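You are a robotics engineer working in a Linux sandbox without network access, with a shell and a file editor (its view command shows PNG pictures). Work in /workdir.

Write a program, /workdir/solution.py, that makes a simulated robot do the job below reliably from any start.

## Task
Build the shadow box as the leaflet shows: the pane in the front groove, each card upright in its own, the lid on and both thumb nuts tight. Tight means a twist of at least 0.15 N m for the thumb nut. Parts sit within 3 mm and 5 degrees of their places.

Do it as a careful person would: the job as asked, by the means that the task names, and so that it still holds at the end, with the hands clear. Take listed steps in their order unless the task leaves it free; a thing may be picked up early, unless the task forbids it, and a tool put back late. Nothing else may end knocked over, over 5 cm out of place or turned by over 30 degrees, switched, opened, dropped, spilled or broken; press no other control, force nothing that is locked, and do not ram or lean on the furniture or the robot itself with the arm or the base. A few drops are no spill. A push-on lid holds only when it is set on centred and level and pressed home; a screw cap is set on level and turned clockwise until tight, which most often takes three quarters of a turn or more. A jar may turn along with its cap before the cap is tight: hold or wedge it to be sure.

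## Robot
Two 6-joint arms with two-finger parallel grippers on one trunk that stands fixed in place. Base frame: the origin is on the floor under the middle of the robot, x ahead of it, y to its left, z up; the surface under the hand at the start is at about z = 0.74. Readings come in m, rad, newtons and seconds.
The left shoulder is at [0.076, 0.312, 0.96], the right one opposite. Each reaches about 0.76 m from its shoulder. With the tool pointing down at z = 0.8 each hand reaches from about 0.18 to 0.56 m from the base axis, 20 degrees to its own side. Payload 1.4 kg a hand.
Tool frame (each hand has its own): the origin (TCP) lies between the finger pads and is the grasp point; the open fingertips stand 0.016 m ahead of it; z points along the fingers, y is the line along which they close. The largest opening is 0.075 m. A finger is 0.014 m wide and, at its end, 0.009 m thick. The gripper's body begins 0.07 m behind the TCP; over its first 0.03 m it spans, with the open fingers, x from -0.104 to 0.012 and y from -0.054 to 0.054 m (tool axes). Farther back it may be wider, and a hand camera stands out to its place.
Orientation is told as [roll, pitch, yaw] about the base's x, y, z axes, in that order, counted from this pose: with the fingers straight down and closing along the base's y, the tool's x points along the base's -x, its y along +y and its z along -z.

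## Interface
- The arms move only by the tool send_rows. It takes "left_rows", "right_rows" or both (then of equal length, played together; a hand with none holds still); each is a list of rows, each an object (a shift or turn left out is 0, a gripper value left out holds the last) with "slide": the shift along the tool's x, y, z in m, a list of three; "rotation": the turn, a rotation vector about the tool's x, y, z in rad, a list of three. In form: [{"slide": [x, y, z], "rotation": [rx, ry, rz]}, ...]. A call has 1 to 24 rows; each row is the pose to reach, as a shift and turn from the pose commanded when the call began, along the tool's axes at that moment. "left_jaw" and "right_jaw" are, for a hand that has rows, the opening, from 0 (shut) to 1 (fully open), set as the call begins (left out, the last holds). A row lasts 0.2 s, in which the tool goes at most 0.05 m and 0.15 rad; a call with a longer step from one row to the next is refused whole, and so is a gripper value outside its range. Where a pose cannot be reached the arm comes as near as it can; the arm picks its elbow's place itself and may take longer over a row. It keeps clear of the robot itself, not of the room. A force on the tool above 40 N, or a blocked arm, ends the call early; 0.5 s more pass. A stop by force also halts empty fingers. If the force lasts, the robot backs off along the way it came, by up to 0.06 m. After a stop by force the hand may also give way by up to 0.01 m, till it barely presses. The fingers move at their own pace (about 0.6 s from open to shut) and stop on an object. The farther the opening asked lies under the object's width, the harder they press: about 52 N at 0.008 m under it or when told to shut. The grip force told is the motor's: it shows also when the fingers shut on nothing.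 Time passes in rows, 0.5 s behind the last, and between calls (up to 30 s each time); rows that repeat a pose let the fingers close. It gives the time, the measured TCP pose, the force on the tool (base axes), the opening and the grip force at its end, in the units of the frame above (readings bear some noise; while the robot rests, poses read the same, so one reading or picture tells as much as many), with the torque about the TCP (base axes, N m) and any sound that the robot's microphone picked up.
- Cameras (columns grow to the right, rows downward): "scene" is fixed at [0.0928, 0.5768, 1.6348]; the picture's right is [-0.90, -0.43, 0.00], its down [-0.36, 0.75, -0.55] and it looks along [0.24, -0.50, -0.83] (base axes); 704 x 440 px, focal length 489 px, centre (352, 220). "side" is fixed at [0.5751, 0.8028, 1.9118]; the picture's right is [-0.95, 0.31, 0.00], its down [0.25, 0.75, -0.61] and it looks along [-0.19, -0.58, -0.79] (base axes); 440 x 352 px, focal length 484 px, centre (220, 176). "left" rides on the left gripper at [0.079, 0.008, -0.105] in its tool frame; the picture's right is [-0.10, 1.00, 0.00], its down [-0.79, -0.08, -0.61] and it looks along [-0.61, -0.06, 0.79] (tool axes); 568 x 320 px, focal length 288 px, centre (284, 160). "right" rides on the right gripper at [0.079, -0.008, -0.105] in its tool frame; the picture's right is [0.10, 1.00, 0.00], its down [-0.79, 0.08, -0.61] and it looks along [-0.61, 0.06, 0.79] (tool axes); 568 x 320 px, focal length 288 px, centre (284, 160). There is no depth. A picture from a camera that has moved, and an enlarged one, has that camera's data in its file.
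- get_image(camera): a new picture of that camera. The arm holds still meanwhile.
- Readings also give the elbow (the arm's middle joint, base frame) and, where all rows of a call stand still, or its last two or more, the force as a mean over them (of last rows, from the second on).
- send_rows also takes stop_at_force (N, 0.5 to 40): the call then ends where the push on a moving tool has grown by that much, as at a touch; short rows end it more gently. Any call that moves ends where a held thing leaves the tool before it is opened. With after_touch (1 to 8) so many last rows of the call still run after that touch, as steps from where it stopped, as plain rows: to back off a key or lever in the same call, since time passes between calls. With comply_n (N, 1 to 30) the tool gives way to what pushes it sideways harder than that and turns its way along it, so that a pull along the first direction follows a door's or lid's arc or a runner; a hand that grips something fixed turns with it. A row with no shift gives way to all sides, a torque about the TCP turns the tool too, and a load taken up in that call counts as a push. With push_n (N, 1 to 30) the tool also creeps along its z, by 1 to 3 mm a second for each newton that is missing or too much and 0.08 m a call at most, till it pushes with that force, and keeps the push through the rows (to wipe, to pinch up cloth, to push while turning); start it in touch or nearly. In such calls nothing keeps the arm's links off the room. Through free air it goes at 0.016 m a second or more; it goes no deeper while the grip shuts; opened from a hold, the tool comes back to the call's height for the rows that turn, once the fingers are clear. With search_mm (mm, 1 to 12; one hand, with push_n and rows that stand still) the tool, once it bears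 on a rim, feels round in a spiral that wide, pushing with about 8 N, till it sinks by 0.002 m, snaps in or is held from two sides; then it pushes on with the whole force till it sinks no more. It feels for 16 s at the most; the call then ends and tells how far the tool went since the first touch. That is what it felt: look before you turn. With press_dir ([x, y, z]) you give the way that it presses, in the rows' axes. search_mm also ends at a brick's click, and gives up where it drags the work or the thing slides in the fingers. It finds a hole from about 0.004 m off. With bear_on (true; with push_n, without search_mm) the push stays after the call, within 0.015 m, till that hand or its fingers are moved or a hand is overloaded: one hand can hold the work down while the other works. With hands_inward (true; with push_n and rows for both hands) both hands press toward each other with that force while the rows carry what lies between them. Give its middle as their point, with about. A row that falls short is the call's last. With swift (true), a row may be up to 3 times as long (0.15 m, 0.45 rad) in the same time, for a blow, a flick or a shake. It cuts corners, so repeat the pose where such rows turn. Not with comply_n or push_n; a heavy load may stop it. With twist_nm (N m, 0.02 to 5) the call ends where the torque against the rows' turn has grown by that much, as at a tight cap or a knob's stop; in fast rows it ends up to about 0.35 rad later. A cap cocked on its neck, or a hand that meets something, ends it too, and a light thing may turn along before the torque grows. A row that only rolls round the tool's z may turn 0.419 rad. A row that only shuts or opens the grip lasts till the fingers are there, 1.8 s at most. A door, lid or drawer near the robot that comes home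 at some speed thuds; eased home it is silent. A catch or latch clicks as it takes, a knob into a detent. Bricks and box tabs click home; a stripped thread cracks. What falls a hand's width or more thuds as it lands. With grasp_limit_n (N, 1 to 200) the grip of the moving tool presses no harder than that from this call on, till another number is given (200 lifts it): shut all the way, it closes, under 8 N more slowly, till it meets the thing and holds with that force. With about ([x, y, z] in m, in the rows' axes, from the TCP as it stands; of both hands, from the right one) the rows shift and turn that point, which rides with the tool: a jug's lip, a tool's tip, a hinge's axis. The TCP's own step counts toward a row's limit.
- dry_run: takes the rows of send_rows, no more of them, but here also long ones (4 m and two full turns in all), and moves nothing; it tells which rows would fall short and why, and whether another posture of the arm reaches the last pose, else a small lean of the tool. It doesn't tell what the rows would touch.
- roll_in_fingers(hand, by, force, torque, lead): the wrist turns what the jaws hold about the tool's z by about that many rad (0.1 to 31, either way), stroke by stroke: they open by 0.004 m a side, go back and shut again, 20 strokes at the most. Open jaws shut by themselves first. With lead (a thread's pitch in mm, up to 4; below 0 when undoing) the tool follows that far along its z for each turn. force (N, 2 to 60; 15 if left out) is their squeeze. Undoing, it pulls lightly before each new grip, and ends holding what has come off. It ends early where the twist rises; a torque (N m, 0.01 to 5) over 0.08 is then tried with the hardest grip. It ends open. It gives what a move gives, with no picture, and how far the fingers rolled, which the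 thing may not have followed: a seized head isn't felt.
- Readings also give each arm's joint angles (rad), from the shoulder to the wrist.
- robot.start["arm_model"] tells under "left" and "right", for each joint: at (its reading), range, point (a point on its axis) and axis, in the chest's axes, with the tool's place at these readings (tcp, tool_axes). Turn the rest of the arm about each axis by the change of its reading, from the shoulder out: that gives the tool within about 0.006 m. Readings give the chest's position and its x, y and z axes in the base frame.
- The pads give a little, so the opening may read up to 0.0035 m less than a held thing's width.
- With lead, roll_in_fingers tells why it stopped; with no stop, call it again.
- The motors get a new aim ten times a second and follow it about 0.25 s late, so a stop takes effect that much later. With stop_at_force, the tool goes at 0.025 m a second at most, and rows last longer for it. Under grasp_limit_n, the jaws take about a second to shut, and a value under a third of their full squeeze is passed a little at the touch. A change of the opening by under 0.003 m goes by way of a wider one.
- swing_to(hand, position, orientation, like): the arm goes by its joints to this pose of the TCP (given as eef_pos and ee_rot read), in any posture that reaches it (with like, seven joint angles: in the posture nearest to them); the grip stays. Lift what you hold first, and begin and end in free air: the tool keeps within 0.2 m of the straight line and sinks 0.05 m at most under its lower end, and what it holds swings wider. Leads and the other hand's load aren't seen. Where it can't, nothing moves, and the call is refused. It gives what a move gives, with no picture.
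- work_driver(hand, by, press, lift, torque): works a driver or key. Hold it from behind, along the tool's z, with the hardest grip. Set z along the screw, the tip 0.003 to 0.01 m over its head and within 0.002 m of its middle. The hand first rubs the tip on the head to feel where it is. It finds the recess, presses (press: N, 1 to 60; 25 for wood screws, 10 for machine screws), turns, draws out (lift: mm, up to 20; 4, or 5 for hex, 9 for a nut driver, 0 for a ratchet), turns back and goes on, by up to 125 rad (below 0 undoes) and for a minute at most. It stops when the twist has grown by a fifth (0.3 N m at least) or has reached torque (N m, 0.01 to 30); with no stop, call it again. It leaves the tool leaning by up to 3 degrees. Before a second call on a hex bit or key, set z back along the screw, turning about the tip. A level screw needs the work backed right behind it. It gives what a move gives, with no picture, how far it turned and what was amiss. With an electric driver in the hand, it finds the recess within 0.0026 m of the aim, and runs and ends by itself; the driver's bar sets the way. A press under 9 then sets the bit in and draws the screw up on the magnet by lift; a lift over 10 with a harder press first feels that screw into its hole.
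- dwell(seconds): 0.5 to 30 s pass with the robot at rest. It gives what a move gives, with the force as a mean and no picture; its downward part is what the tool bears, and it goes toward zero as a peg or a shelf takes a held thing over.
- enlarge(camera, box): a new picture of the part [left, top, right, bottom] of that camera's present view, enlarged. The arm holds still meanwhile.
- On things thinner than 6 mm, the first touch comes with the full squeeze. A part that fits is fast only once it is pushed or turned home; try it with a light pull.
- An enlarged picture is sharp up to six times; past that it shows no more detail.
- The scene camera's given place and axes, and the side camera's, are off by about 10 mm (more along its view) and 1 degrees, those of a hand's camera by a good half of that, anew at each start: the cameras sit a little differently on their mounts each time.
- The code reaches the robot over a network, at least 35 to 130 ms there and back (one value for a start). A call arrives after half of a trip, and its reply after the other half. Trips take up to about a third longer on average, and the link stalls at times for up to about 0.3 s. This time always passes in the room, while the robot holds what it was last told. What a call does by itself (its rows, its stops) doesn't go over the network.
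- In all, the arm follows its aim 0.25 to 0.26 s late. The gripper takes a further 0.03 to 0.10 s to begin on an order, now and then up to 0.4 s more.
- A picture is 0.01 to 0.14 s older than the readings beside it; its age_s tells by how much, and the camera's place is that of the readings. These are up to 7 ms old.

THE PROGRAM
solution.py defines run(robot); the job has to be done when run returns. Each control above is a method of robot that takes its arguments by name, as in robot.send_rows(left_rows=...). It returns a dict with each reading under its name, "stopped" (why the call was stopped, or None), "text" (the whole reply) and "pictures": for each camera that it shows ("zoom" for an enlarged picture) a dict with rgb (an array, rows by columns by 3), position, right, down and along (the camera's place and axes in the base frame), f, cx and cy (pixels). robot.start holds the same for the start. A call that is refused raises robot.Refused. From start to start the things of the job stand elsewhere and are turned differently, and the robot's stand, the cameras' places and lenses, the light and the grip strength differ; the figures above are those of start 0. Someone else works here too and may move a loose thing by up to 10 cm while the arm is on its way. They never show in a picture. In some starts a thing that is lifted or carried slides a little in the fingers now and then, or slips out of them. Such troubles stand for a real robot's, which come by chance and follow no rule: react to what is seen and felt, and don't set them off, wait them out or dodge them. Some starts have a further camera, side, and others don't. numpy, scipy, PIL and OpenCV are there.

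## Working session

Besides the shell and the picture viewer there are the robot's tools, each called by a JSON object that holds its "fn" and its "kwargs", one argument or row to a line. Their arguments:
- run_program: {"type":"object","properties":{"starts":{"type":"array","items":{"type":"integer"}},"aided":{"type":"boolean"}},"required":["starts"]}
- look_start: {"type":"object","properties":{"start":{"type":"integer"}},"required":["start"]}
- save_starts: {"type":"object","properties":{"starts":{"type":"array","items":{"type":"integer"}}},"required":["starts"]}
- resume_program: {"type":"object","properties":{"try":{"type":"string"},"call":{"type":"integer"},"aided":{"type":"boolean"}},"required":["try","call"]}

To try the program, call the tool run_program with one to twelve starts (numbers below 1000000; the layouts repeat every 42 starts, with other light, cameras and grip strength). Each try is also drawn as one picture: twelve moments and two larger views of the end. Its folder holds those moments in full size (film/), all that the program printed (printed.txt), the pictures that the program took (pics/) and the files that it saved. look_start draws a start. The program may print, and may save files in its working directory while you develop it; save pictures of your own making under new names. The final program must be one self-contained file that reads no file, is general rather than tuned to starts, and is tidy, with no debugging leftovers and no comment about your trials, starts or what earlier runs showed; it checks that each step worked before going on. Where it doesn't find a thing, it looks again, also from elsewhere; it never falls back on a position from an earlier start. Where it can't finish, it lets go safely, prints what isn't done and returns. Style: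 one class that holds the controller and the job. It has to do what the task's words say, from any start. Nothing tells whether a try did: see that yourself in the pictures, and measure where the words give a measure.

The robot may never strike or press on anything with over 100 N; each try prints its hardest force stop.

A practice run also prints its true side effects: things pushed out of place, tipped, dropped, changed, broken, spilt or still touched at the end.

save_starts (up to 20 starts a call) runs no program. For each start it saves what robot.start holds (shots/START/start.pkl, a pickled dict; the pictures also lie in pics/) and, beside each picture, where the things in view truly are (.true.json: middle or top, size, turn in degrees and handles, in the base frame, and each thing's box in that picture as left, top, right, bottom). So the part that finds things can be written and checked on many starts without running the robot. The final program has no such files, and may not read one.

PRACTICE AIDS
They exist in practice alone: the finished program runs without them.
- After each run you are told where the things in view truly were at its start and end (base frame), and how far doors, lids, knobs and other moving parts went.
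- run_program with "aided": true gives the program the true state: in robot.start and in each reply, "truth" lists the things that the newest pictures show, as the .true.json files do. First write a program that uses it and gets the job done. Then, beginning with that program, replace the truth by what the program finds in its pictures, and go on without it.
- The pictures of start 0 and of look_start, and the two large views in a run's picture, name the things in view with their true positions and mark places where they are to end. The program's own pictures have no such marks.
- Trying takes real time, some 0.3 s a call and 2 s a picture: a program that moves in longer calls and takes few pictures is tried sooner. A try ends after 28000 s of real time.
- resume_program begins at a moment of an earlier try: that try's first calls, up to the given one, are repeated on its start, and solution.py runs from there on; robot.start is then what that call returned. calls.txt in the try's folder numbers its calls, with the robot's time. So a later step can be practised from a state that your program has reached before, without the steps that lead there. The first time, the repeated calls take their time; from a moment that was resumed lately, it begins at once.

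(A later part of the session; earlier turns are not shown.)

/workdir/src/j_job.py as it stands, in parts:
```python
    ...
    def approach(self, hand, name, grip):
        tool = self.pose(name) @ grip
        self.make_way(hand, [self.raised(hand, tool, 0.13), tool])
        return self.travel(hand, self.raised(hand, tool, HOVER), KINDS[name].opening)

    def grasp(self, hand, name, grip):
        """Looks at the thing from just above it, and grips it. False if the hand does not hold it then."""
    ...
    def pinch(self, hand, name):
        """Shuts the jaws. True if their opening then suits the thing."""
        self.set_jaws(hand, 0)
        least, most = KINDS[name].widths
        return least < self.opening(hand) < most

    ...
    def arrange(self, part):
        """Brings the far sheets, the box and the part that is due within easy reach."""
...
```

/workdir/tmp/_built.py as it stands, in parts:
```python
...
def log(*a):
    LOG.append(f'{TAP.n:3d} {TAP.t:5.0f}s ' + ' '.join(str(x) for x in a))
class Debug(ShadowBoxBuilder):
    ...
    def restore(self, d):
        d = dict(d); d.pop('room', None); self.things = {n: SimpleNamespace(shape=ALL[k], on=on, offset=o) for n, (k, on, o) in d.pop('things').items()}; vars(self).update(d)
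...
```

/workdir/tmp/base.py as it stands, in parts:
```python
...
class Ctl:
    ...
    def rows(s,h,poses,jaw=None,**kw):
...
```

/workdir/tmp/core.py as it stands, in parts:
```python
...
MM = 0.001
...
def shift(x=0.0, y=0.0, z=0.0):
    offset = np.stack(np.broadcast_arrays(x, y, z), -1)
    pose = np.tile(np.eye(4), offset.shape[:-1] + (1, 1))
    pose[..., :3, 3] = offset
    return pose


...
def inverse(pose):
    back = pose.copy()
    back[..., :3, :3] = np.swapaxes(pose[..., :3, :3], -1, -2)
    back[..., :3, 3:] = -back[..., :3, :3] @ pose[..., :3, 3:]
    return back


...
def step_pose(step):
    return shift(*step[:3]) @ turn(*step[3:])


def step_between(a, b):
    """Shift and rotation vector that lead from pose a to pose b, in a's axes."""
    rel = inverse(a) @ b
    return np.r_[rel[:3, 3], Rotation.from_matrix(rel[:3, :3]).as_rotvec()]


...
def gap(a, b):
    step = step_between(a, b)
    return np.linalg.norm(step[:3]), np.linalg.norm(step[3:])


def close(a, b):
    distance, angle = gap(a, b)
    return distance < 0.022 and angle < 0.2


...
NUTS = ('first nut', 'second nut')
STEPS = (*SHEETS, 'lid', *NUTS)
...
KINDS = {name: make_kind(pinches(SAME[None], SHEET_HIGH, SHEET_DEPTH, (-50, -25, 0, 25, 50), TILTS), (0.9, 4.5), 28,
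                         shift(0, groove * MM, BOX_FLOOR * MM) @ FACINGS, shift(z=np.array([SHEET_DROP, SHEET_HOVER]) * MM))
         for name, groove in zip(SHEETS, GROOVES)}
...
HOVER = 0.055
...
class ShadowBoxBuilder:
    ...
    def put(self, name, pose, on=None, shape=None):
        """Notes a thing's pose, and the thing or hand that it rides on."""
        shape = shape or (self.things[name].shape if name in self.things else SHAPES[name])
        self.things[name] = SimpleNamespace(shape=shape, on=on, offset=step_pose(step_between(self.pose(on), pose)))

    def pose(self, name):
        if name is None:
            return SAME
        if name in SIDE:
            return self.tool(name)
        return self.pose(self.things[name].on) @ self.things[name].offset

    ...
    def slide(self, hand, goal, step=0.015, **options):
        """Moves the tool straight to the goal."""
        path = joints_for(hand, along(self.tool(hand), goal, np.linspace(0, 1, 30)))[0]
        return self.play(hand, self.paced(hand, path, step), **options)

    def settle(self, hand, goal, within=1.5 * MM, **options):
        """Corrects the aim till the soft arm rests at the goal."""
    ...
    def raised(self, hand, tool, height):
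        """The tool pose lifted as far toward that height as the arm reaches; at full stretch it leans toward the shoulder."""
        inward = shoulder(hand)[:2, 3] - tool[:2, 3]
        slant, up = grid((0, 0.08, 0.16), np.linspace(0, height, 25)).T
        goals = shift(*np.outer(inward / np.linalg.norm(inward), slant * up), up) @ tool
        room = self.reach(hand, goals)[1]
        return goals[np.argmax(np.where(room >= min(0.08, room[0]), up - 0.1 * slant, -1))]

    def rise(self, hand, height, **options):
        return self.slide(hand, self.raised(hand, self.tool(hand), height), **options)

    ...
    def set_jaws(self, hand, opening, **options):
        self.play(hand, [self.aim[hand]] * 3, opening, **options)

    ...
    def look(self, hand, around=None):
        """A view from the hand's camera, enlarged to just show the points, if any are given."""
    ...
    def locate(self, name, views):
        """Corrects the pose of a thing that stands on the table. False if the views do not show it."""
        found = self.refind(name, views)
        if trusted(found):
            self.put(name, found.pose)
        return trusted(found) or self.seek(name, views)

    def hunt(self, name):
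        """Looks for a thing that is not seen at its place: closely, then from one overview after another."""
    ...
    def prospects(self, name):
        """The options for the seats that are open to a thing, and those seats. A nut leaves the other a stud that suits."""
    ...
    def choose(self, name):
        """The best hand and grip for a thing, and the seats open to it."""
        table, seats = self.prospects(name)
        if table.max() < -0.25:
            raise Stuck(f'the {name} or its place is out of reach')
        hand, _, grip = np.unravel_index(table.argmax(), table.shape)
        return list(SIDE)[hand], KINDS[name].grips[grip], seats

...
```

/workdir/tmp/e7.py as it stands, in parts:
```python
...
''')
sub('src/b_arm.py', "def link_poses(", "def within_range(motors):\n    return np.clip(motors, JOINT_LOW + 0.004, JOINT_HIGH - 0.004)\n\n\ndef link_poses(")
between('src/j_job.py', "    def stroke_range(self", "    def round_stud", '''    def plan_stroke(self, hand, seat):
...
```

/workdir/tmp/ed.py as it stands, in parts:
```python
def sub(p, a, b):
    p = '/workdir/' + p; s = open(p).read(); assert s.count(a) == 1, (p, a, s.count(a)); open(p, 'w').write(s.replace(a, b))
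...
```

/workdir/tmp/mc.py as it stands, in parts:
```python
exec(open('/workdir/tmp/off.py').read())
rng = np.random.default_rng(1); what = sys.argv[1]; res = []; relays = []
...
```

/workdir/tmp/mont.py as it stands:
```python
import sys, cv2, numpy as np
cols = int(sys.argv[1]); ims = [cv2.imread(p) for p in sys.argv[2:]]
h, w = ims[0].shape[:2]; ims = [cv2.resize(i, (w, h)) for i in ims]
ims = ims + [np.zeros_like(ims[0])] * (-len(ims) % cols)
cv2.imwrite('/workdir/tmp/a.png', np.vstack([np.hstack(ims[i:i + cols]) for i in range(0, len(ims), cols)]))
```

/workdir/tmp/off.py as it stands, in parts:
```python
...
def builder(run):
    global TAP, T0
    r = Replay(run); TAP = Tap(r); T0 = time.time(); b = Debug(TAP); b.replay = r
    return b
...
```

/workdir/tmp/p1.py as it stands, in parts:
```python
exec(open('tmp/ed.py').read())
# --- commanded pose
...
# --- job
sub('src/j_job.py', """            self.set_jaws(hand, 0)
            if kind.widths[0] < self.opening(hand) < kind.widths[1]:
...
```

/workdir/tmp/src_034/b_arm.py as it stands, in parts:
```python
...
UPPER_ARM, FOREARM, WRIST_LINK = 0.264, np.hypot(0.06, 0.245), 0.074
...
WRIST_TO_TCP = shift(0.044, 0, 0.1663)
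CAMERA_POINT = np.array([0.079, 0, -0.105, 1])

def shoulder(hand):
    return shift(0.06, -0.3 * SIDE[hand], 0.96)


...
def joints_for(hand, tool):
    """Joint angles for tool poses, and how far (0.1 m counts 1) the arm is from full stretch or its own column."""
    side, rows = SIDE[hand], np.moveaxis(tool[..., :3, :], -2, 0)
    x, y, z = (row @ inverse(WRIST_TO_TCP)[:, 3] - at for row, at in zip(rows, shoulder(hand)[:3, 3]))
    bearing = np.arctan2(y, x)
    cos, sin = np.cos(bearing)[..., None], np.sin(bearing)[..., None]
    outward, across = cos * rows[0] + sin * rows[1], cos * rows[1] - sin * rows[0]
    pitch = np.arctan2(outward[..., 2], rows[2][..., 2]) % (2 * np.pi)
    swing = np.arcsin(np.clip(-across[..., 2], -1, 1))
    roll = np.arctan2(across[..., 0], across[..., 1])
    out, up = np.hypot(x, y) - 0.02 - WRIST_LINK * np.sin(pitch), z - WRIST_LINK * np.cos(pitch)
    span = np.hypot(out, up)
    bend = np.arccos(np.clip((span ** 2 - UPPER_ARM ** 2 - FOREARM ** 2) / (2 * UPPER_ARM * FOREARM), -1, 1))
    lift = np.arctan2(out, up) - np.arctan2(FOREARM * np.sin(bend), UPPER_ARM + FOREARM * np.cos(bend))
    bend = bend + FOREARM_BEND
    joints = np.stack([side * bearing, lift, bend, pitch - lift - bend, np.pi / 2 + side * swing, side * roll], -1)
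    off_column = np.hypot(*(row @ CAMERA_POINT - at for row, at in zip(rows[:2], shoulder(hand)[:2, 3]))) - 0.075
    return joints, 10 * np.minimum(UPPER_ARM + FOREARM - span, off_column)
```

```bash
cd /workdir; cat tmp/debug.py; cat tmp/main.py; cat tmp/off.py; cat tmp/judge.py tmp/key.sh tmp/st.py
```

```text
# ================= development harness =================
import pickle, time, traceback, os
np.set_printoptions(precision=4, suppress=True, linewidth=170)
TRUE = {'box': 'box frame', 'pane': 'front pane', 'lid': 'frame lid', 'leaflet': 'shadow box leaflet', 'holder': 'card holder', 'nut': 'thumb nut'}
def fmt(a, k=1, d=1): return '[' + ' '.join(f'{x * k:.{d}f}' for x in np.ravel(a)) + ']'
def fstep(a, b):
    s = step_between(a, b); return fmt(s[:3], 1e3) + fmt(s[3:], 1 / DEG)
class Tap:
    def __init__(s, robot):
        s.r, s.start, s.Refused, s.n, s.truth, s.t, s.calls = robot, robot.start, robot.Refused, 0, [], 0, []
    def __getattr__(s, name):
        def call(**kw):
            try: r = getattr(s.r, name)(**kw)
            except s.Refused as e: log('REFUSED', e); raise
            s.n += 1; s.t = r.get('t', s.t)
            if r.get('pictures'): s.truth = r.get('truth', [])
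            s.calls.append((s.n, name, {k: (len(v) if k.endswith('rows') else v) for k, v in kw.items()}, {k: v for k, v in r.items() if k != 'pictures'}))
            if r.get('stopped') or name not in ('send_rows', 'get_image', 'enlarge') or any(w in r['text'] for w in ('out of reach', 'sound', 'heard')) or 'search_mm' in kw:
                log('  !', name, '|', ' '.join(l for l in r['text'].split('\n') if not l.startswith(('left_', 'right_', 't:', 'chest', 'truth')) and 'joints allow' not in l)[:330])
            return r
        return call
LOG = []
def log(*a):
    LOG.append(f'{TAP.n:3d} {TAP.t:5.0f}s ' + ' '.join(str(x) for x in a))
class Debug(ShadowBoxBuilder):
    shots = 0
    def true_of(self, name):
        key = TRUE.get(name.split()[-1], name + ' card'); shape = self.things[name].shape
        mid = apply(self.pose(name), (shape.low + shape.high) / 2)
        c = [t for t in TAP.truth if t['name'] == key]
        if not c: return ''
        t = min(c, key=lambda t: np.linalg.norm(mid - t['centre']))
        return f"err {fmt(mid - t['centre'] + ([0, 0, .0095] if name == 'box' else np.zeros(3)), 1e3)} {wrap(yaw_of(self.pose(name)) / DEG - t['yaw'], 180):.1f} tilt {t.get('tilt')}"
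    def look(self, hand, around=None):
        v = super().look(hand, around); v.n = TAP.n
        return v
    def find(self, name, views, guesses, *a, **kw):
        t = time.process_time(); f = super().find(name, views, guesses, *a, **kw)
        if len(views) <= 2 and not self.unseen[2:3] or len(views) > 2:
            log('  find', name, [v.n for v in views] if len(views) < 4 else len(views), f'share {f.share:.2f} n {f.count:.0f}', fstep(self.pose(name), f.pose) if name in self.things or name in SIDE else '', f'{time.process_time() - t:.1f}s')
            parts = kw.get('parts') or self.parts(name)
            for v in views if len(views) <= 2 else (): self.draw(v, [(s, f.pose @ o) for s, o in parts], name)
        return f
    def draw(self, v, items, tag):
        im = cv2.resize(np.clip(v.image, 0, 255).astype(np.uint8)[:, :, ::-1], None, fx=1.5, fy=1.5, interpolation=cv2.INTER_CUBIC)
        for shape, pose in items:
            e = visible_edges(v, shape, pose, v.blockers + items, False, 900)
            for p, o in zip(e.pixels, e.border): cv2.circle(im, tuple(int(round(x * 16)) for x in ((p + .5) * 1.5 - .5)), 12, (0, 255, 0) if o else (255, 0, 255), -1, cv2.LINE_AA, 4)
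        cv2.imwrite(f'f{v.n:03d}_{tag.replace(" ", "")}.jpg', im)
    def calibrate_joints(self, views, radius):
        r = super().calibrate_joints(views, radius); log('cal', len(r), 'of', len(views), *[fmt(self.offsets[h], 1 / DEG) for h in SIDE]); return r
    def slide(self, hand, goal, *a, **kw):
        t0 = self.tool(hand); r = super().slide(hand, goal, *a, **kw)
        if VERBOSE: log('    slide', hand[0], fmt(goal[:3, 3] - t0[:3, 3], 1e3), 'left', fstep(self.tool(hand), goal), 'F', fmt(self.now[hand + '_ft_force']), f'w {self.opening(hand) * 1e3:.1f}')
        return r
    def travel(self, hand, goal, *a, **kw):
        r = super().travel(hand, goal, *a, **kw)
        if len(self.unseen) < 3: log('    travel' if r else 'TRAVEL FAILED', hand[0], fmt(goal[:3, 3], 1, 3), 'left', fmt(goal[:3, 3] - self.tool(hand)[:3, 3], 1e3), f'room {self.reach(hand, goal)[1]:.2f} free {self.space(hand)(self.joints(hand)) * 1e3:.0f} w {self.opening(hand) * 1e3:.1f}')
        return r
    def grasp(self, hand, name, grip):
        log('GRASP', name, hand, fmt(grip[:3, 3], 1e3, 0), f'tilt {np.degrees(np.arcsin(grip[2, 0])):.0f}'); r = super().grasp(hand, name, grip); log('  grasped', r, f'w {self.opening(hand) * 1e3:.1f}'); return r
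    def shove(self, name, plan):
        log('SHOVE', name, fstep(level(self.pose(name)), plan[2])); super().shove(name, plan); log('  shoved, off', fstep(plan[2], self.pose(name)), self.true_of(name))
    def align(self, hand, name):
        self.save('a'); LOG.pop()
        r = super().align(hand, name); k = KINDS[name]
        seat = min(k.seats, key=lambda s: sum(gap(self.pose('box') @ s, self.pose(name)) * np.array([1, .05])))
        tb = [t for t in TAP.truth if t['name'] == 'box frame']; tn = [t for t in TAP.truth if t['name'] == TRUE.get(name.split()[-1], name + ' card')]; tr = ''
        if tb and tn:
            tn = min(tn, key=lambda t: np.linalg.norm(t['centre'] - self.pose(name)[:3, 3])); B = standing(*tb[0]['centre'][:2], tb[0]['yaw'] * DEG) @ seat
            sh = self.things[name].shape; mid = (sh.low + sh.high) / 2
            tr = 'mid believed ' + fmt(apply(inverse(self.pose('box') @ seat) @ self.pose(name), mid) - mid, 1e3) + ' true ' + fmt(apply(inverse(B), tn['centre']) - mid, 1e3) + f" tilt {tn['tilt']}"
        log('  ALIGN', r, fstep(self.pose('box') @ seat, self.pose(name)), tr); return r
    def inspect(self, hand, name, seat, heights):
        self.save('i'); LOG.pop(); STATES[TAP.n]['args'] = hand, name, seat, heights
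        r = super().inspect(hand, name, seat, heights); log('  INSPECT', name, r and fmt([r.aside, r.low, r.high], 1e3), self.truth_in_box(name, seat)); return r
    def truth_in_box(self, name, seat):
        tb = [t for t in TAP.truth if t['name'] == 'box frame']; tn = [t for t in TAP.truth if t['name'] == TRUE.get(name.split()[-1], name + ' card')]
        if not (tb and tn): return ''
        tn = min(tn, key=lambda t: np.linalg.norm(t['centre'] - self.pose(name)[:3, 3])); B = standing(*tb[0]['centre'][:2], tb[0]['yaw'] * DEG) @ seat
        sh = self.things[name].shape; mid = (sh.low + sh.high) / 2
        return 'true ' + fmt(apply(inverse(B), tn['centre']) - mid, 1e3) + f" yaw {tn['yaw']} tilt {tn['tilt']} box {tb[0]['centre'][:2]} {tb[0]['yaw']}"
    def roll(self, hand, seat, end, *a, **kw):
        r = super().roll(hand, seat, end, *a, **kw)
        if kw: log(f'  roll {r[0]:.2f} {r[1]} w {self.opening(hand) * 1e3:.1f} F', fmt(self.now[hand + '_ft_force']), 'T', fmt(self.now[hand + '_wrist_torque'], 1, 2))
        return r
    def tighten(self, hand, seat, start):
        name = STEPS[len(self.done)]; t = self.truth_in_box(name, seat); t0 = self.tool(hand); r = super().tighten(hand, seat, start); log('  TIGHTEN', r, fstep(t0, self.tool(hand)), t); return r
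    def regrip(self, hand, name, seat, angle):
        super().regrip(hand, name, seat, angle); log('  regrip', fstep(self.round_stud(seat, angle), self.tool(hand)), f'w {self.opening(hand) * 1e3:.1f}', self.truth_in_box(name, seat)); self.save('g'); LOG.pop()
    def hunt(self, name): log('HUNT', name); super().hunt(name)
    def seek(self, name, views):
        r = super().seek(name, views); log('  SEEK', name, r); return r
    def fetch(self, name): self.save('before ' + name); return super().fetch(name)
    def play(self, hand, *a, **kw):
        held = self.family(hand)
        try: return super().play(hand, *a, **kw)
        except Slipped:
            log('SLIPPED', held); self.save('slipped'); TAP.get_image(camera='scene'); log([t for t in TAP.truth if held[0].split()[-1] in t['name']]); raise
    def save(self, tag):
        d = {k: v for k, v in vars(self).items() if k not in ('robot', 'things', 'now', 'replay', 'room')}
        d['things'] = {n: ([k for k, s in ALL.items() if s is t.shape][0], t.on, t.offset) for n, t in self.things.items()}
        STATES[TAP.n] = pickle.loads(pickle.dumps(d)); log('== ', tag, f'real {time.time() - T0:.0f}s cpu {time.process_time():.0f}s')
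    def restore(self, d):
        d = dict(d); d.pop('room', None); self.things = {n: SimpleNamespace(shape=ALL[k], on=on, offset=o) for n, (k, on, o) in d.pop('things').items()}; vars(self).update(d)
    def survey(self):
        if self.things: return
        super().survey(); TAP.get_image(camera='scene')
        for n in self.things:
            if self.things[n].on is None: log(n, fmt(self.pose(n)[:3, 3], 1, 3), f'{yaw_of(self.pose(n)) / DEG:.0f}', self.true_of(n), self.family(n)[1:])
        log('wall', self.unseen[0][2][1]); self.save('survey')
ALL = {**SHAPES, **{'seated ' + k: s for k, s in SEATED.items()}}
STATES = {}; VERBOSE = True; RESUME = None
def run(robot):
    global TAP, T0
    TAP = Tap(robot); T0 = time.time()
    if RESUME:
        folder, call = RESUME; TAP.start = pickle.load(open(f'/workdir/runs/{folder}/start.pkl', 'rb'))
        states, calls = pickle.load(open(f'/workdir/runs/{folder}/dump.pkl', 'rb'))[:2]
        TAP.calls = [c for c in calls if c[0] <= call]; TAP.n = call; STATES.update({k: v for k, v in states.items() if k <= call})
    pickle.dump(dict(TAP.start), open('start.pkl', 'wb'))
    try:
        b = Debug(TAP)
        if RESUME: b.restore(states[max(k for k in states if k <= call)]); b.now = [c[3] for c in TAP.calls if 'left_joint angles' in c[3]][-1]
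        main(b)
    except Exception:
        log(traceback.format_exc()); print(traceback.format_exc()[-600:])
    log(f'end real {time.time() - T0:.0f}s cpu {time.process_time():.0f}s')
    open('log.txt', 'w').write('\n'.join(LOG) + '\n'); pickle.dump((STATES, TAP.calls), open('dump.pkl', 'wb'))
def main(b):
    b.build(); log('DONE', b.done)
"""offline: rebuild builder + views from a run folder"""
import sys, glob, json, pickle, os, time
import numpy as np, cv2
from PIL import Image
src = ''.join(open(f).read() for f in sorted(glob.glob('/workdir/src/*.py'))) + open('/workdir/tmp/debug.py').read()
open('/workdir/tmp/_built.py', 'w').write(src)
exec(compile(src, '/workdir/tmp/_built.py', 'exec'))
def loadpic(path):
    d = json.load(open(path[:-4] + '.json')); d['rgb'] = np.array(Image.open(path).convert('RGB')); return d
class Replay:
    Refused = Exception
    def __init__(s, run):
        s.run = run
        s.states, s.calls = pickle.load(open(run + '/dump.pkl', 'rb'))[:2]
        n = int(run.split('start')[-1])
        pics = sorted(glob.glob(run + '/pics/*.png'))
        s.pics = [p for p in pics if not os.path.basename(p).startswith('000_')]
        if os.path.exists(run + '/start.pkl'): s.start = pickle.load(open(run + '/start.pkl', 'rb'))
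        else: s.start = pickle.load(open(f'/workdir/shots/{n}/start.pkl', 'rb'))
        s.shots = [c for c in s.calls if c[1] in ('get_image', 'enlarge')]
        s.pic_of = {c[0]: p for c, p in zip(s.shots[::-1], s.pics[::-1])}
        s.at = None
    def get_image(s, **kw):
        c = s.at; return {**c[3], 'pictures': {'x': loadpic(s.pic_of[c[0]])}}
    enlarge = get_image
def builder(run):
    global TAP, T0
    r = Replay(run); TAP = Tap(r); T0 = time.time(); b = Debug(TAP); b.replay = r
    return b
def view_at(b, n):
    r = b.replay; c = [c for c in r.shots if c[0] == n][0]; r.at = c; b.now = ([r.start] + [x[3] for x in r.calls if x[0] < n and 'left_joint angles' in x[3]])[-1]; TAP.n = n - 1
    return b.look(c[2]['camera'])
def all_views(b, upto=10 ** 9):
    return [view_at(b, c[0]) for c in b.replay.shots if c[2]['camera'] in SIDE and c[0] <= upto]
def overlay(v, items, k=1.5):
    im = cv2.resize(np.clip(v.image, 0, 255).astype(np.uint8)[:, :, ::-1], None, fx=k, fy=k, interpolation=cv2.INTER_CUBIC)
    for shape, pose in items:
        e = visible_edges(v, shape, pose, v.arms + items, False, 900)
        for p, o in zip(e.pixels, e.border): cv2.circle(im, tuple(int(round(x * 16)) for x in ((p + .5) * k - .5)), 12, (0, 255, 0) if o else (255, 0, 255), -1, cv2.LINE_AA, 4)
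    return im
def sheet(ims, cols, path='/workdir/tmp/a.png'):
    h, w = ims[0].shape[:2]; ims = [cv2.resize(i, (w, h)) for i in ims]
    ims = ims + [np.zeros_like(ims[0])] * (-len(ims) % cols)
    cv2.imwrite(path, np.vstack([np.hstack(ims[i:i + cols]) for i in range(0, len(ims), cols)]))
def flush():
    print('\n'.join(LOG)); LOG.clear()
def calibrated(s, run=None):
    b = builder(run or f'/workdir/runs/009_start{s}'); views = all_views(b)[:12]
    b.restore(pickle.load(open(f'/workdir/tmp/cal{s}.pkl', 'rb'))); b.aim_views(views)
    TAP.truth = [t for c in b.replay.shots for t in c[3].get('truth', [])]
    return b, views
"""judge.py RUN... : end state from the newest truth of each thing (aided runs)"""
import sys, glob, pickle, numpy as np, re
from types import SimpleNamespace
ORDER = ['backing card', 'sky card', 'mountain card', 'hill card', 'village card', 'fir card', 'snow card', 'front pane']
for run in sys.argv[1:]:
    for d in sorted(glob.glob(f'runs/{run}_start*')):
        try: calls = pickle.load(open(d + '/dump.pkl', 'rb'))[1]
        except Exception as e: print(d, 'no dump'); continue
        best = None
        for c in calls:
            t = {x['name']: x for x in c[3].get('truth', [])}
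            if 'box frame' in t and 'backing card' in t and abs(t['backing card']['centre'][2] - .808) < .003: best = t
        if not best: print(d, 'no backing'); continue
        b = best['box frame']; y = np.radians(b['yaw']); ey = np.array([-np.sin(y), np.cos(y)])
        print(d[5:], [round(1e3 * float((np.array(best[n]['centre'][:2]) - b['centre'][:2]) @ ey)) for n in ORDER if n in best], open(d + '/printed.txt').read().strip()[:100])
#!/bin/bash
# key.sh run start : key lines
grep -v "  find \|    slide \|    travel \|ALIGN True\|grasped True\|SEEK .* True" /workdir/runs/$1_start$2/log.txt | cut -c1-${3:-170}
import re, glob, sys, numpy as np
from collections import defaultdict
for run in sys.argv[1:]:
    E, S, B, F = (defaultdict(list) for _ in range(4))
    for f in sorted(glob.glob(f'runs/{run}_start*/log.txt')):
        name = None; last = []
        for l in open(f):
            m = re.search(r'==  before (\w+)', l)
            if m: name = {'first': 'nut', 'second': 'nut'}.get(m[1], m[1])
            m = re.search(r'find (\S+) \[.*share (\S+) n (\d+)', l)
            if m: last.append((m[1], float(m[2]), int(m[3])))
            if 'travel' in l or 'slide' in l: last = []
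            if 'ALIGN' in l:
                v = [np.array(x.split(), float) for x in re.findall(r'\[([^\]]*)\]', l)]
                F[name].append('False' in l)
                if len(v) == 4 and 'True' in l: E[name].append(v[2] - v[3])
                h = [x[1] for x in last if x[0] != 'box']
                if h: S[name].append(h[0])
                if last: B[name].append(last[0][1])
                last = []
    for n in E:
        e = np.array(E[n]); print(run, f'{n:9s} n {len(e):3d} fail {sum(F[n]):2d} rms', np.sqrt((e ** 2).mean(0)).round(1), 'max', abs(e).max(0).round(1), 'held share', np.percentile(S[n], [0, 10, 50]).round(2), 'far box', np.percentile(B[n], [0, 10, 50]).round(2))
```

```bash
cd /workdir; python - <<'E'
exec(open('tmp/ed.py').read())
sub('src/b_arm.py',"CAMERA_POINT = np.array([0.079, 0, -0.105, 1])","CAMERA_POINT = np.array([0.083, 0, -0.127, 1])")
sub('src/b_arm.py',"""    off_column = np.hypot(*(row @ CAMERA_POINT - at for row, at in zip(rows[:2], shoulder(hand)[:2, 3]))) - 0.075
    return joints, 10 * np.minimum(UPPER_ARM + FOREARM - span, off_column)""","""    camera_out = np.hypot(*(row @ CAMERA_POINT - at for row, at in zip(rows[:2], shoulder(hand)[:2, 3])))
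    return joints, 10 * np.min([UPPER_ARM + FOREARM - span, camera_out - 0.094, np.hypot(x, y) - 0.122], axis=0)""")
sub('src/b_arm.py',"is from full stretch or its own column.","is from full stretch or its own shoulder.")
sub('src/j_job.py','''    def grasp(self, hand, name, grip):
        """Looks at the thing from just above it, and grips it. False if the hand does not hold it then."""
        kind, stand, expected = KINDS[name], self.things[name].on or name, self.pose(name)
        if not self.approach(hand, name, grip):
            return False
        if not self.locate(stand, [self.look(hand)]):
            self.hunt(stand)
            if not (close(expected, self.pose(name)) and self.approach(hand, name, grip)):
                return False
        if not close(expected, self.pose(name)):
            return False
        goal = self.pose(name) @ grip
        if (self.settle(hand, shift(z=0.024) @ goal, 4 * MM, stop_at_force=20)
                and self.slide(hand, goal, stop_at_force=12) and self.settle(hand, goal, 2 * MM)):
            if self.pinch(hand, name):
                off = step_between(self.tool(hand), goal) * [1, 0, 1, 0, 1, 0]
                self.put(name, self.tool(hand) @ step_pose(off) @ inverse(grip), hand)
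                self.taken[hand] = SimpleNamespace(pose=self.pose(name), offset=self.things[name].offset)
                return True
            self.set_jaws(hand, kind.opening)
        self.awkward[hand, name] += [0.08 * (gap(grip, other)[1] < 0.1) for other in kind.grips]
        self.rise(hand, HOVER)
        return False
''','''    def grasp(self, hand, name, grip):
        """Looks at the thing from just above it, and grips it. If that fails where the thing was expected, the grip is marked down."""
        stand, expected = self.things[name].on or name, self.pose(name)
        above = self.approach(hand, name, grip)
        if above and not self.locate(stand, [self.look(hand)]):
            self.hunt(stand)
            above = close(expected, self.pose(name)) and self.approach(hand, name, grip)
        if not close(expected, self.pose(name)):
            return False
        if above and self.take(hand, name, grip):
            return True
        self.awkward[hand, name] += [0.1 * (gap(grip, other)[1] < 0.1) for other in KINDS[name].grips]
        return False

    def take(self, hand, name, grip):
        """Goes down round the thing and shuts the jaws. If they do not hold it then, the hand rises again."""
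        goal = self.pose(name) @ grip
        if (self.settle(hand, shift(z=0.024) @ goal, 4 * MM, stop_at_force=20)
                and self.slide(hand, goal, stop_at_force=12) and self.settle(hand, goal, 2 * MM)):
            if self.pinch(hand, name):
                off = step_between(self.tool(hand), goal) * [1, 0, 1, 0, 1, 0]
                self.put(name, self.tool(hand) @ step_pose(off) @ inverse(grip), hand)
                self.taken[hand] = SimpleNamespace(pose=self.pose(name), offset=self.things[name].offset)
                return True
            self.set_jaws(hand, KINDS[name].opening)
        self.rise(hand, HOVER)
        return False
''')
E
cat > tmp/pl.py <<'E'
"""planning only, on every layout: merits and hover heights"""
exec(open('/workdir/tmp/off.py').read())
runs = {}
for run in sorted(glob.glob('/workdir/runs/02[5-7]_start*') + glob.glob('/workdir/runs/03[04]_start*') + glob.glob('/workdir/runs/0[4-9]?_start*')):
    if os.path.exists(run + '/log.txt') and '==  survey' in open(run + '/log.txt').read(): runs[int(run.split('start')[-1]) % 42] = run
for k, run in sorted(runs.items())[int(sys.argv[1])::2]:
    b = builder(run); b.restore(b.replay.states[min(b.replay.states)]); out = []
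    def shove(name, plan):
        b.put(name, plan[2]); out.append(f'<{name[0]}>')
    b.shove = shove; t = time.process_time()
    for name in STEPS:
        b.arrange(name)
        try: hand, grip, seats = b.choose(name)
        except Stuck as e: out.append('STUCK'); break
        tool = b.pose(name) @ grip; table = b.prospects(name)[0]
        hov = (b.raised(hand, tool, HOVER)[2, 3] - tool[2, 3]) * 1e3
        out.append(f'{hand[0]}{table.max() * 100:.0f}/{np.degrees(np.arcsin(grip[2, 0])):.0f}' + (f'!{hov:.0f}' if hov < 50 else '') + (f'@{tool[0,3]:.3f}' if name in NUTS else ''))
        b.put(name, b.pose('box') @ seats[0], 'box'); b.done.append(name)
    print(k, ' '.join(out), f'{time.process_time() - t:.0f}s', flush=True)
E
(python tmp/pl.py 0 > tmp/pl0.txt 2>&1 &  sleep 2; python tmp/pl.py 1 > tmp/pl1.txt 2>&1; wait); sort -n tmp/pl0.txt tmp/pl1.txt
```

```text
0 <b> l19/-30 r20/-30 l20/-30 r20/-30 l20/-30 r19/-30 l16/-42 r16/-42 l15/-10 l16/-0@0.338 r16/-0@0.303 9s
1 <b> l23/-10 r19/-30 l23/-10 r21/12 l23/-20 r24/12 l19/-30 r24/12 l22/12 r22/10@0.252 r20/-0@0.257 22s
2 <p> <b> l11/-42 r24/12 l16/-30 r24/-10 r20/-30 r24/12 l16/-42 r24/12 r25/-0 r25/-0@0.355 r25/-0@0.332 9s
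3 <v> <b> <b> l20/-20 r13/-30!44 l17/-30 r24/-10 l13/-30 r24/-10 l6/-30 r24/-10 r25/-0 r5/23@0.378 r17/-0@0.352 12s
4 <v> <p> l19/-30 r20/-20 l20/-30 r20/-30 l20/-30 r18/-30 l16/-42 r16/-42 l23/-20 r22/-0@0.281 l15/-0@0.289 5s
5 <v> <b> r15/-42 r16/-42 r15/-42 r23/-10 r15/-30 r24/-10 r15/-42 r24/-10 l20/-30 r25/-0@0.331 r22/-0@0.286 13s
6 <b> l13/-30 r20/12 l21/-20 r23/12 l23/-20 r20/-30 l23/-20 r16/-30 l20/12 r25/-0@0.283 r17/-0@0.337 7s
7 <p> <b> l22/-20 r24/-10 l23/-20 r24/-10 l23/-20 r23/-20 l22/-20 r23/-20 l24/-10 r22/-13@0.355 r22/-0@0.290 12s
8 <b> l20/-30 r23/-20 l19/-30 r23/-20 r23/-20 r23/-20 r20/-30 r20/-30 r21/-0 r25/-0@0.408 r22/-0@0.235 12s
9 <b> l20/-30 r20/12 l22/-20 r24/12 l22/-20 r24/12 l20/-20 r24/12 r21/-10 r25/-0@0.341 r25/-0@0.285 8s
10 <b> l15/-42 r23/12 l16/-42 r23/-20 l19/-30 r23/-20 l20/-30 r24/-10 l15/-30 r25/-0@0.266 r20/-0@0.452 11s
12 <b> l24/-10 r23/-20 l23/-10 r23/-20 l22/-20 r23/-10 r22/-20 r23/-10 l17/12 r20/-0@0.258 r9/17@0.189 10s
13 <b> l23/-20 r20/-30 l23/-20 r24/12 r20/-30 r24/12 r16/-42 r24/12 l20/12 r21/10@0.260 r19/-0@0.229 13s
14 <b> l15/-30 r24/-10 l19/-30 r23/-10 r20/-30 r23/-20 l22/-20 r23/-20 l18/12 r21/-0@0.253 r14/17@0.205 14s
15 <b> l14/-42 r15/-42 l22/-20 r20/-30 l21/-20 r23/-20 l15/-20 r23/-20 l19/-30 r18/-0@0.383 r17/10@0.303 12s
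16 r15/-42 r24/-10 r15/-42 r24/-10 l14/-20 r24/12 l20/-20 r23/-20 r18/-0 r23/-0@0.233 r17/17@0.213 2s
17 <b> l14/12!44 r24/-10 l20/-20 r24/-10 r16/-42 r24/-10 r14/-42 r24/-10 l15/-0 r23/10@0.232 r23/-0@0.259 13s
18 <b> l23/-20 r23/12 l22/-20 r24/12 r23/-20 r24/12 r22/-20 r24/-10 l24/12 r25/-0@0.240 r23/10@0.229 11s
19 <v> <p> l20/-30 r22/-20 l22/-20 r24/-10 l23/-20 r23/-20 l23/-20 r23/-20 l23/-10 r18/10@0.349 r22/-0@0.329 4s
20 <p> <b> l19/-30 r19/-30 l20/-30 r23/-20 l21/-20 r24/-10 l21/-20 r24/-10 r25/-0 r25/-0@0.395 r25/-0@0.358 15s
21 <b> l23/-20 r22/12 l23/-20 r24/12 r23/-20 r24/12 r20/-30 r24/-10 l22/12 r25/-0@0.274 r21/10@0.222 8s
22 <b> l20/-30 r24/-10 l20/-30 r24/-10 r23/-10 r24/-10 r19/-30 r24/-10 r18/12 r25/-0@0.229 r-3/23@0.178 31s
23 <v> <b> l20/-30 r15/-30 l23/-20 r19/-30 l23/-20 r23/-20 l24/-10 r23/-20 l25/-0 r25/-0@0.437 l22/-13@0.358 10s
24 l13/-30 r23/12 l19/-30 r20/-30 l20/-30 r17/-30 l20/-30 r14/-42 r11/-0 r25/-0@0.259 r21/-0@0.308 2s
25 <b> r15/-42 r24/-10 r16/-42 r24/-10 r22/-20 r24/-10 r19/-30 r24/-10 r22/12 r18/-0@0.263 r6/23@0.192 28s
26 <p> <b> l16/-42 r20/-30 l17/-30 r15/-30 l20/-30 r21/-20 l20/-30 r23/-20 l20/-20 r25/-0@0.318 l11/-0@0.297 7s
27 r15/-42 r24/-10 r19/-30 r24/-10 r23/-20 r23/-10 r22/-20 r23/-20 r20/-0 r22/10@0.309 r22/-0@0.319 1s
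28 <b> l14/-42 r16/-42 l16/-42 r18/-30 l20/-30 r20/-30 l20/-30 r20/-30 l23/-20 l10/-0@0.352 r15/-0@0.302 12s
29 <v> <b> l22/-20 r24/-10 l23/-20 r23/12 l23/-20 r23/12 l23/-20 r23/12 l24/-10 r25/-0@0.252 r25/-0@0.266 13s
30 <b> l22/-20 r23/-10 l23/-10 r24/-10 l23/-10 r23/-20 l24/-10 r23/-20 l19/12 r25/-0@0.234 r20/-0@0.226 6s
31 <b> l21/-20 r23/-20 l23/-20 r23/-20 l23/-10 r24/-10 l23/-20 r24/-10 l21/-0 r23/-0@0.270 r23/10@0.223 16s
```

```bash
cd /workdir; python tmp/t2.py 038_start64 'second nut' 0.184 -0.269; sed -n 570,600p runs/038_start64/log.txt | cut -c1-220; ls -d runs/*_start22 runs/*_start64 runs/*_start106 runs/*_start148 2>/dev/null; grep -A8 "before second nut" runs/030_start22/log.txt | cut -c1-200;  grep "nut \[0" runs/030_start22/log.txt runs/034_start232/log.txt 2>/dev/null| head
```

```text
box [ 0.4048 -0.1093] 99
village holder [0.4369 0.1187] -71
pane holder [ 0.4097 -0.3383] -103
second nut [ 0.184 -0.269] 2
leaflet [ 0.612 -0.02 ] -93
left ease things fixt trunk trunkf box place
   42 10 [-0.08 1.32 0.96 0.06 -0.08 1.30 -0.23]
   42 17 [0.04 1.08 0.96 0.12 0.02 1.12 -0.26]
   42 0 [-0.26 1.70 0.91 -0.06 -0.23 1.60 0.02]
   42 23 [0.04 1.07 0.96 0.14 0.03 1.00 -0.30]
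   62 23 [-0.30 1.71 0.96 0.05 -0.09 1.35 -0.30]
   62 17 [-0.30 1.74 0.96 0.04 -0.12 1.43 -0.26]
right ease things fixt trunk trunkf box place
   -38 17 [0.19 0.52 0.96 0.05 0.10 2.01 0.17]
   -18 17 [0.08 0.68 0.96 0.05 0.22 1.21 0.17]
   -18 23 [0.21 0.51 0.96 0.08 0.22 1.22 0.04]
   2 23 [0.18 0.45 0.96 0.08 0.28 0.27 0.04]
   -38 23 [0.25 0.42 0.96 0.09 0.10 2.05 0.04]
   42 17 [0.06 1.08 0.96 0.06 0.02 0.32 0.17]
488   880s   find box [488] share 0.62 n 236 [0.1 -0.6 -0.2][0.0 -0.1 -0.4] 0.5s
489   882s     slide r [-0.8 -0.3 -1.3] left [-0.3 0.6 -0.2][0.2 0.1 0.7] F [2.4 1.0 0.2] w 39.9
490   883s   regrip [1.1 -0.7 -0.0][-0.1 -0.1 -0.6] w 24.4 true [-0.4 -0.4 0.0] yaw -85.0 tilt 0 box [0.411, -0.098] 101.0
491   891s   ! send_rows | stopped in row 24 (right hand): the torque grew by the amount asked; the commanded pose is now the measured one
491   891s   TIGHTEN True [1.4 0.3 2.7][0.4 0.6 27.4] true [-0.4 -0.4 0.0] yaw -85.0 tilt 0 box [0.411, -0.098] 101.0
493   894s     slide r [0.0 0.0 60.0] left [-0.1 0.4 -3.7][0.1 -0.1 -0.1] F [-0.6 -0.7 -1.6] w 44.1
494   898s     travel l [0.368 0.035 0.935] left [1.2 0.9 -2.6] room 0.67 free 59 w 74.8
497   898s   find box [496] share 0.56 n 430 [-1.8 -0.7 -0.8][0.4 1.4 0.0] 0.6s
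497   898s   find box [497] share 0.62 n 329 [-1.3 -0.3 0.1][-0.0 0.1 0.0] 0.5s
497   898s   find first nut [497, 496] share 0.60 n 116 [0.4 -0.3 0.2][-0.2 0.1 -0.0] 0.1s
497   898s   find first nut [497, 496] share 0.60 n 116 [0.4 -0.3 0.2][-0.3 0.2 -0.0] 0.1s
497   898s   INSPECT first nut [0.5 0.2 0.2] true [-0.4 -0.4 0.0] yaw -95.0 tilt 0 box [0.411, -0.098] 101.0
497   898s ==  before second nut real 917s cpu 225s
497   898s GRASP second nut right [3 -1 19] tilt 10
498   906s   ! send_rows | right hand out of reach, approached as far as the arm can: row 14 (row 14: the arm would meet the robot's body; short by 0.017 m and 0.035 rad)
499   907s   ! swing_to | 
499   907s     travel r [0.173 -0.271 0.816] left [-16.7 -3.0 -5.9] room 0.03 free 12 w 44.1
500   907s   find second nut [500] share 0.00 n 0 [0.0 0.0 0.0][0.0 0.0 0.0] 0.0s
500   907s   find second nut [500] share 0.00 n 0 [-41.2 -38.8 0.3][0.0 0.0 0.0] 0.0s
500   907s   find second nut [500] share 0.00 n 0 [-140.0 -131.9 -1.0][-0.2 0.3 -0.0] 0.0s
500   907s   find second nut [500] share 0.00 n 0 [-140.0 -131.9 -1.0][-0.2 0.3 -0.0] 0.0s
500   907s   SEEK second nut False
500   907s HUNT second nut
501   911s     travel r [0.218 -0.246 0.918] left [-0.3 0.4 -0.7] room 0.22 free 56 w 75.0
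503   912s   find second nut [503] share 0.64 n 58 [-5.5 0.9 -0.6][-0.2 0.2 1.6] 0.2s
503   912s   find second nut [503] share 0.65 n 58 [-5.3 1.2 0.4][-0.2 0.2 1.6] 0.0s
503   912s   SEEK second nut True
504   916s   ! send_rows | right hand out of reach, approached as far as the arm can: row 13 (row 13: the arm would meet the robot's body; short by 0.026 m and 0.087 rad)
504   916s REFUSED it found no way there; nothing moved
506   920s   ! send_rows | right hand out of reach, approached as far as the arm can: row 3 (row 3: the arm would meet the robot's body; short by 0.025 m and 0.087 rad)
507   921s   ! swing_to | 
runs/030_start22
runs/034_start64
runs/037_start64
runs/038_start64
runs/039_start64
452   936s ==  before second nut real 2226s cpu 371s
452   936s GRASP second nut right [6 0 18] tilt 23
453   946s     travel r [0.178 -0.270 0.817] left [0.1 -2.0 -0.9] room 0.21 free 2 w 44.2
454   946s   find second nut [454] share 0.00 n 0 [0.0 -0.0 0.0][0.0 0.0 0.0] 0.0s
454   946s   find second nut [454] share 0.00 n 0 [-8.0 0.5 -0.0][0.0 0.0 0.0] 0.2s
454   946s   find second nut [454] share 0.00 n 0 [-4.0 0.3 -3.4][0.1 -0.1 -0.0] 0.1s
454   946s   find second nut [454] share 0.00 n 0 [-4.0 0.3 -3.4][0.1 -0.1 -0.0] 0.0s
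454   946s   SEEK second nut False
454   946s HUNT second nut
runs/030_start22/log.txt: 45    66s first nut [0.229 -0.317 0.740] 0  []
runs/030_start22/log.txt: 45    66s second nut [0.172 -0.271 0.743] 4  []
runs/030_start22/log.txt:452   936s   INSPECT first nut [0.2 0.3 0.3] 
runs/030_start22/log.txt:648  1366s   INSPECT second nut [0.5 -0.0 -0.0] 
```

```bash
cd /workdir; tmp/key.sh 030 22 200 | sed -n '/before second nut/,$p' | head -40;  tmp/key.sh 034 64 200 | sed -n '/before second nut/,$p' | head -20; ls runs/030_start22 | grep -i "f45[4-9]\|f46"; python tmp/mont.py 2 runs/030_start22/f454_secondnut.jpg runs/038_start64/f500_secondnut.jpg runs/038_start64/f503_secondnut.jpg
```

```text
452   936s ==  before second nut real 2226s cpu 371s
452   936s GRASP second nut right [6 0 18] tilt 23
454   946s   SEEK second nut False
454   946s HUNT second nut
460   955s   SEEK second nut False
466   961s   SEEK second nut False
475   981s   ! send_rows | stopped in row 2 (right hand): the force on the tool changed by as much as was asked; the commanded pose now lies on the row's line, as far along as the tool got
476   982s   grasped False w 44.1
476   982s GRASP second nut right [6 -2 18] tilt 23
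478   986s   SEEK second nut False
478   986s HUNT second nut
484   996s   SEEK second nut False
490  1002s   SEEK second nut False
511  1049s   ! send_rows | stopped in row 3 (right hand): the force on the tool changed by as much as was asked; the commanded pose now lies on the row's line, as far along as the tool got
514  1070s   ! send_rows | the right tool went since the first touch: [-0.0026, 0.0006, -0.0023]
543  1120s   regrip [0.1 0.2 -1.1][0.1 0.0 -0.1] w 24.4 
544  1125s   roll 2.49 False w 24.4 F [0.6 -1.7 11.5] T [-0.17 -0.01 0.05]
548  1134s   regrip [-0.4 -0.0 -0.3][0.0 -0.1 0.4] w 23.7 
549  1139s   roll 2.48 False w 22.9 F [0.7 -1.5 7.4] T [-0.11 -0.13 0.06]
555  1149s   regrip [0.4 0.1 -1.4][0.1 -0.1 0.2] w 24.0 
556  1154s   roll 2.48 False w 22.9 F [1.3 -2.7 13.6] T [-0.04 -0.03 0.06]
560  1163s   regrip [-1.3 0.9 -1.0][-0.0 -0.4 0.0] w 23.7 
561  1168s   roll 2.49 False w 22.7 F [1.2 -3.2 14.0] T [-0.12 0.10 0.01]
566  1177s   regrip [-0.5 -0.2 -1.6][0.1 -0.6 0.4] w 23.8 
567  1181s   roll 2.48 False w 22.9 F [-0.5 -4.5 11.5] T [0.00 -0.08 0.04]
571  1191s   regrip [0.1 0.3 -1.9][-0.0 -0.3 0.4] w 23.5 
572  1195s   roll 2.48 False w 23.0 F [1.6 -3.3 14.6] T [-0.07 0.04 0.07]
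578  1206s   regrip [-0.5 -0.3 -0.6][-0.1 -0.3 -0.1] w 23.8 
579  1210s   roll 2.49 False w 22.8 F [-0.1 -2.8 7.4] T [0.05 -0.08 0.03]
583  1219s   regrip [-1.4 -0.8 -1.4][0.0 -0.3 0.2] w 23.8 
584  1224s   roll 2.49 False w 22.8 F [2.0 -1.3 13.6] T [-0.15 0.10 -0.01]
589  1234s   regrip [-1.6 -0.2 -1.1][0.0 -0.2 0.3] w 23.7 
590  1238s   roll 2.48 False w 22.9 F [-1.7 -3.1 12.4] T [-0.07 -0.14 0.06]
595  1249s   regrip [-1.4 -0.0 -2.1][0.4 -0.5 0.1] w 23.6 
596  1254s   roll 2.49 False w 22.9 F [-0.2 -4.0 10.8] T [0.11 -0.15 0.06]
601  1263s   regrip [0.3 -0.3 -1.6][0.2 -0.2 0.3] w 23.3 
602  1268s   roll 2.48 False w 23.1 F [1.6 -1.1 12.7] T [-0.21 0.22 0.04]
606  1277s   regrip [-0.2 0.1 -1.5][0.0 -0.3 0.4] w 23.6 
607  1281s   roll 2.48 False w 22.9 F [-2.3 -2.5 10.2] T [-0.07 -0.21 0.03]
612  1291s   regrip [-0.1 0.4 -1.3][-0.1 -0.2 0.2] w 23.8 
456   804s ==  before second nut real 1498s cpu 232s
456   804s GRASP second nut right [6 0 18] tilt 23
458   811s   SEEK second nut False
458   811s HUNT second nut
479   844s   ! send_rows | stopped in row 3 (right hand): the force on the tool changed by as much as was asked; the commanded pose now lies on the row's line, as far along as the tool got
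482   864s   ! send_rows | the right tool went since the first touch: [-0.0012, 0.0006, -0.003]
546   924s   ! send_rows | stopped in row 5 (right hand): the force on the tool changed by as much as was asked; the commanded pose now lies on the row's line, as far along as the tool got
560   935s   ! send_rows | stopped in row 3 (right hand): the force on the tool changed by as much as was asked; the commanded pose now lies on the row's line, as far along as the tool got
563   954s   ! send_rows | the right tool went since the first touch: [0.0051, -0.0021, -0.007]
738  1134s   ! send_rows | stopped in row 6 (right hand): the force on the tool changed by as much as was asked; the commanded pose now lies on the row's line, as far along as the tool got
739  1151s   ! send_rows | the right tool went since the first touch: [-0.0032, -0.0055, 0.0] the right forearm leant on something, up to 14 N
742  1157s DONE ['backing', 'sky', 'mountain', 'hill', 'village', 'fir', 'snow', 'pane', 'lid', 'first nut']
742  1157s end real 1952s cpu 318s
f454_secondnut.jpg
f457_secondnut.jpg
f460_secondnut.jpg
f463_secondnut.jpg
f466_secondnut.jpg
f469_secondnut.jpg
```

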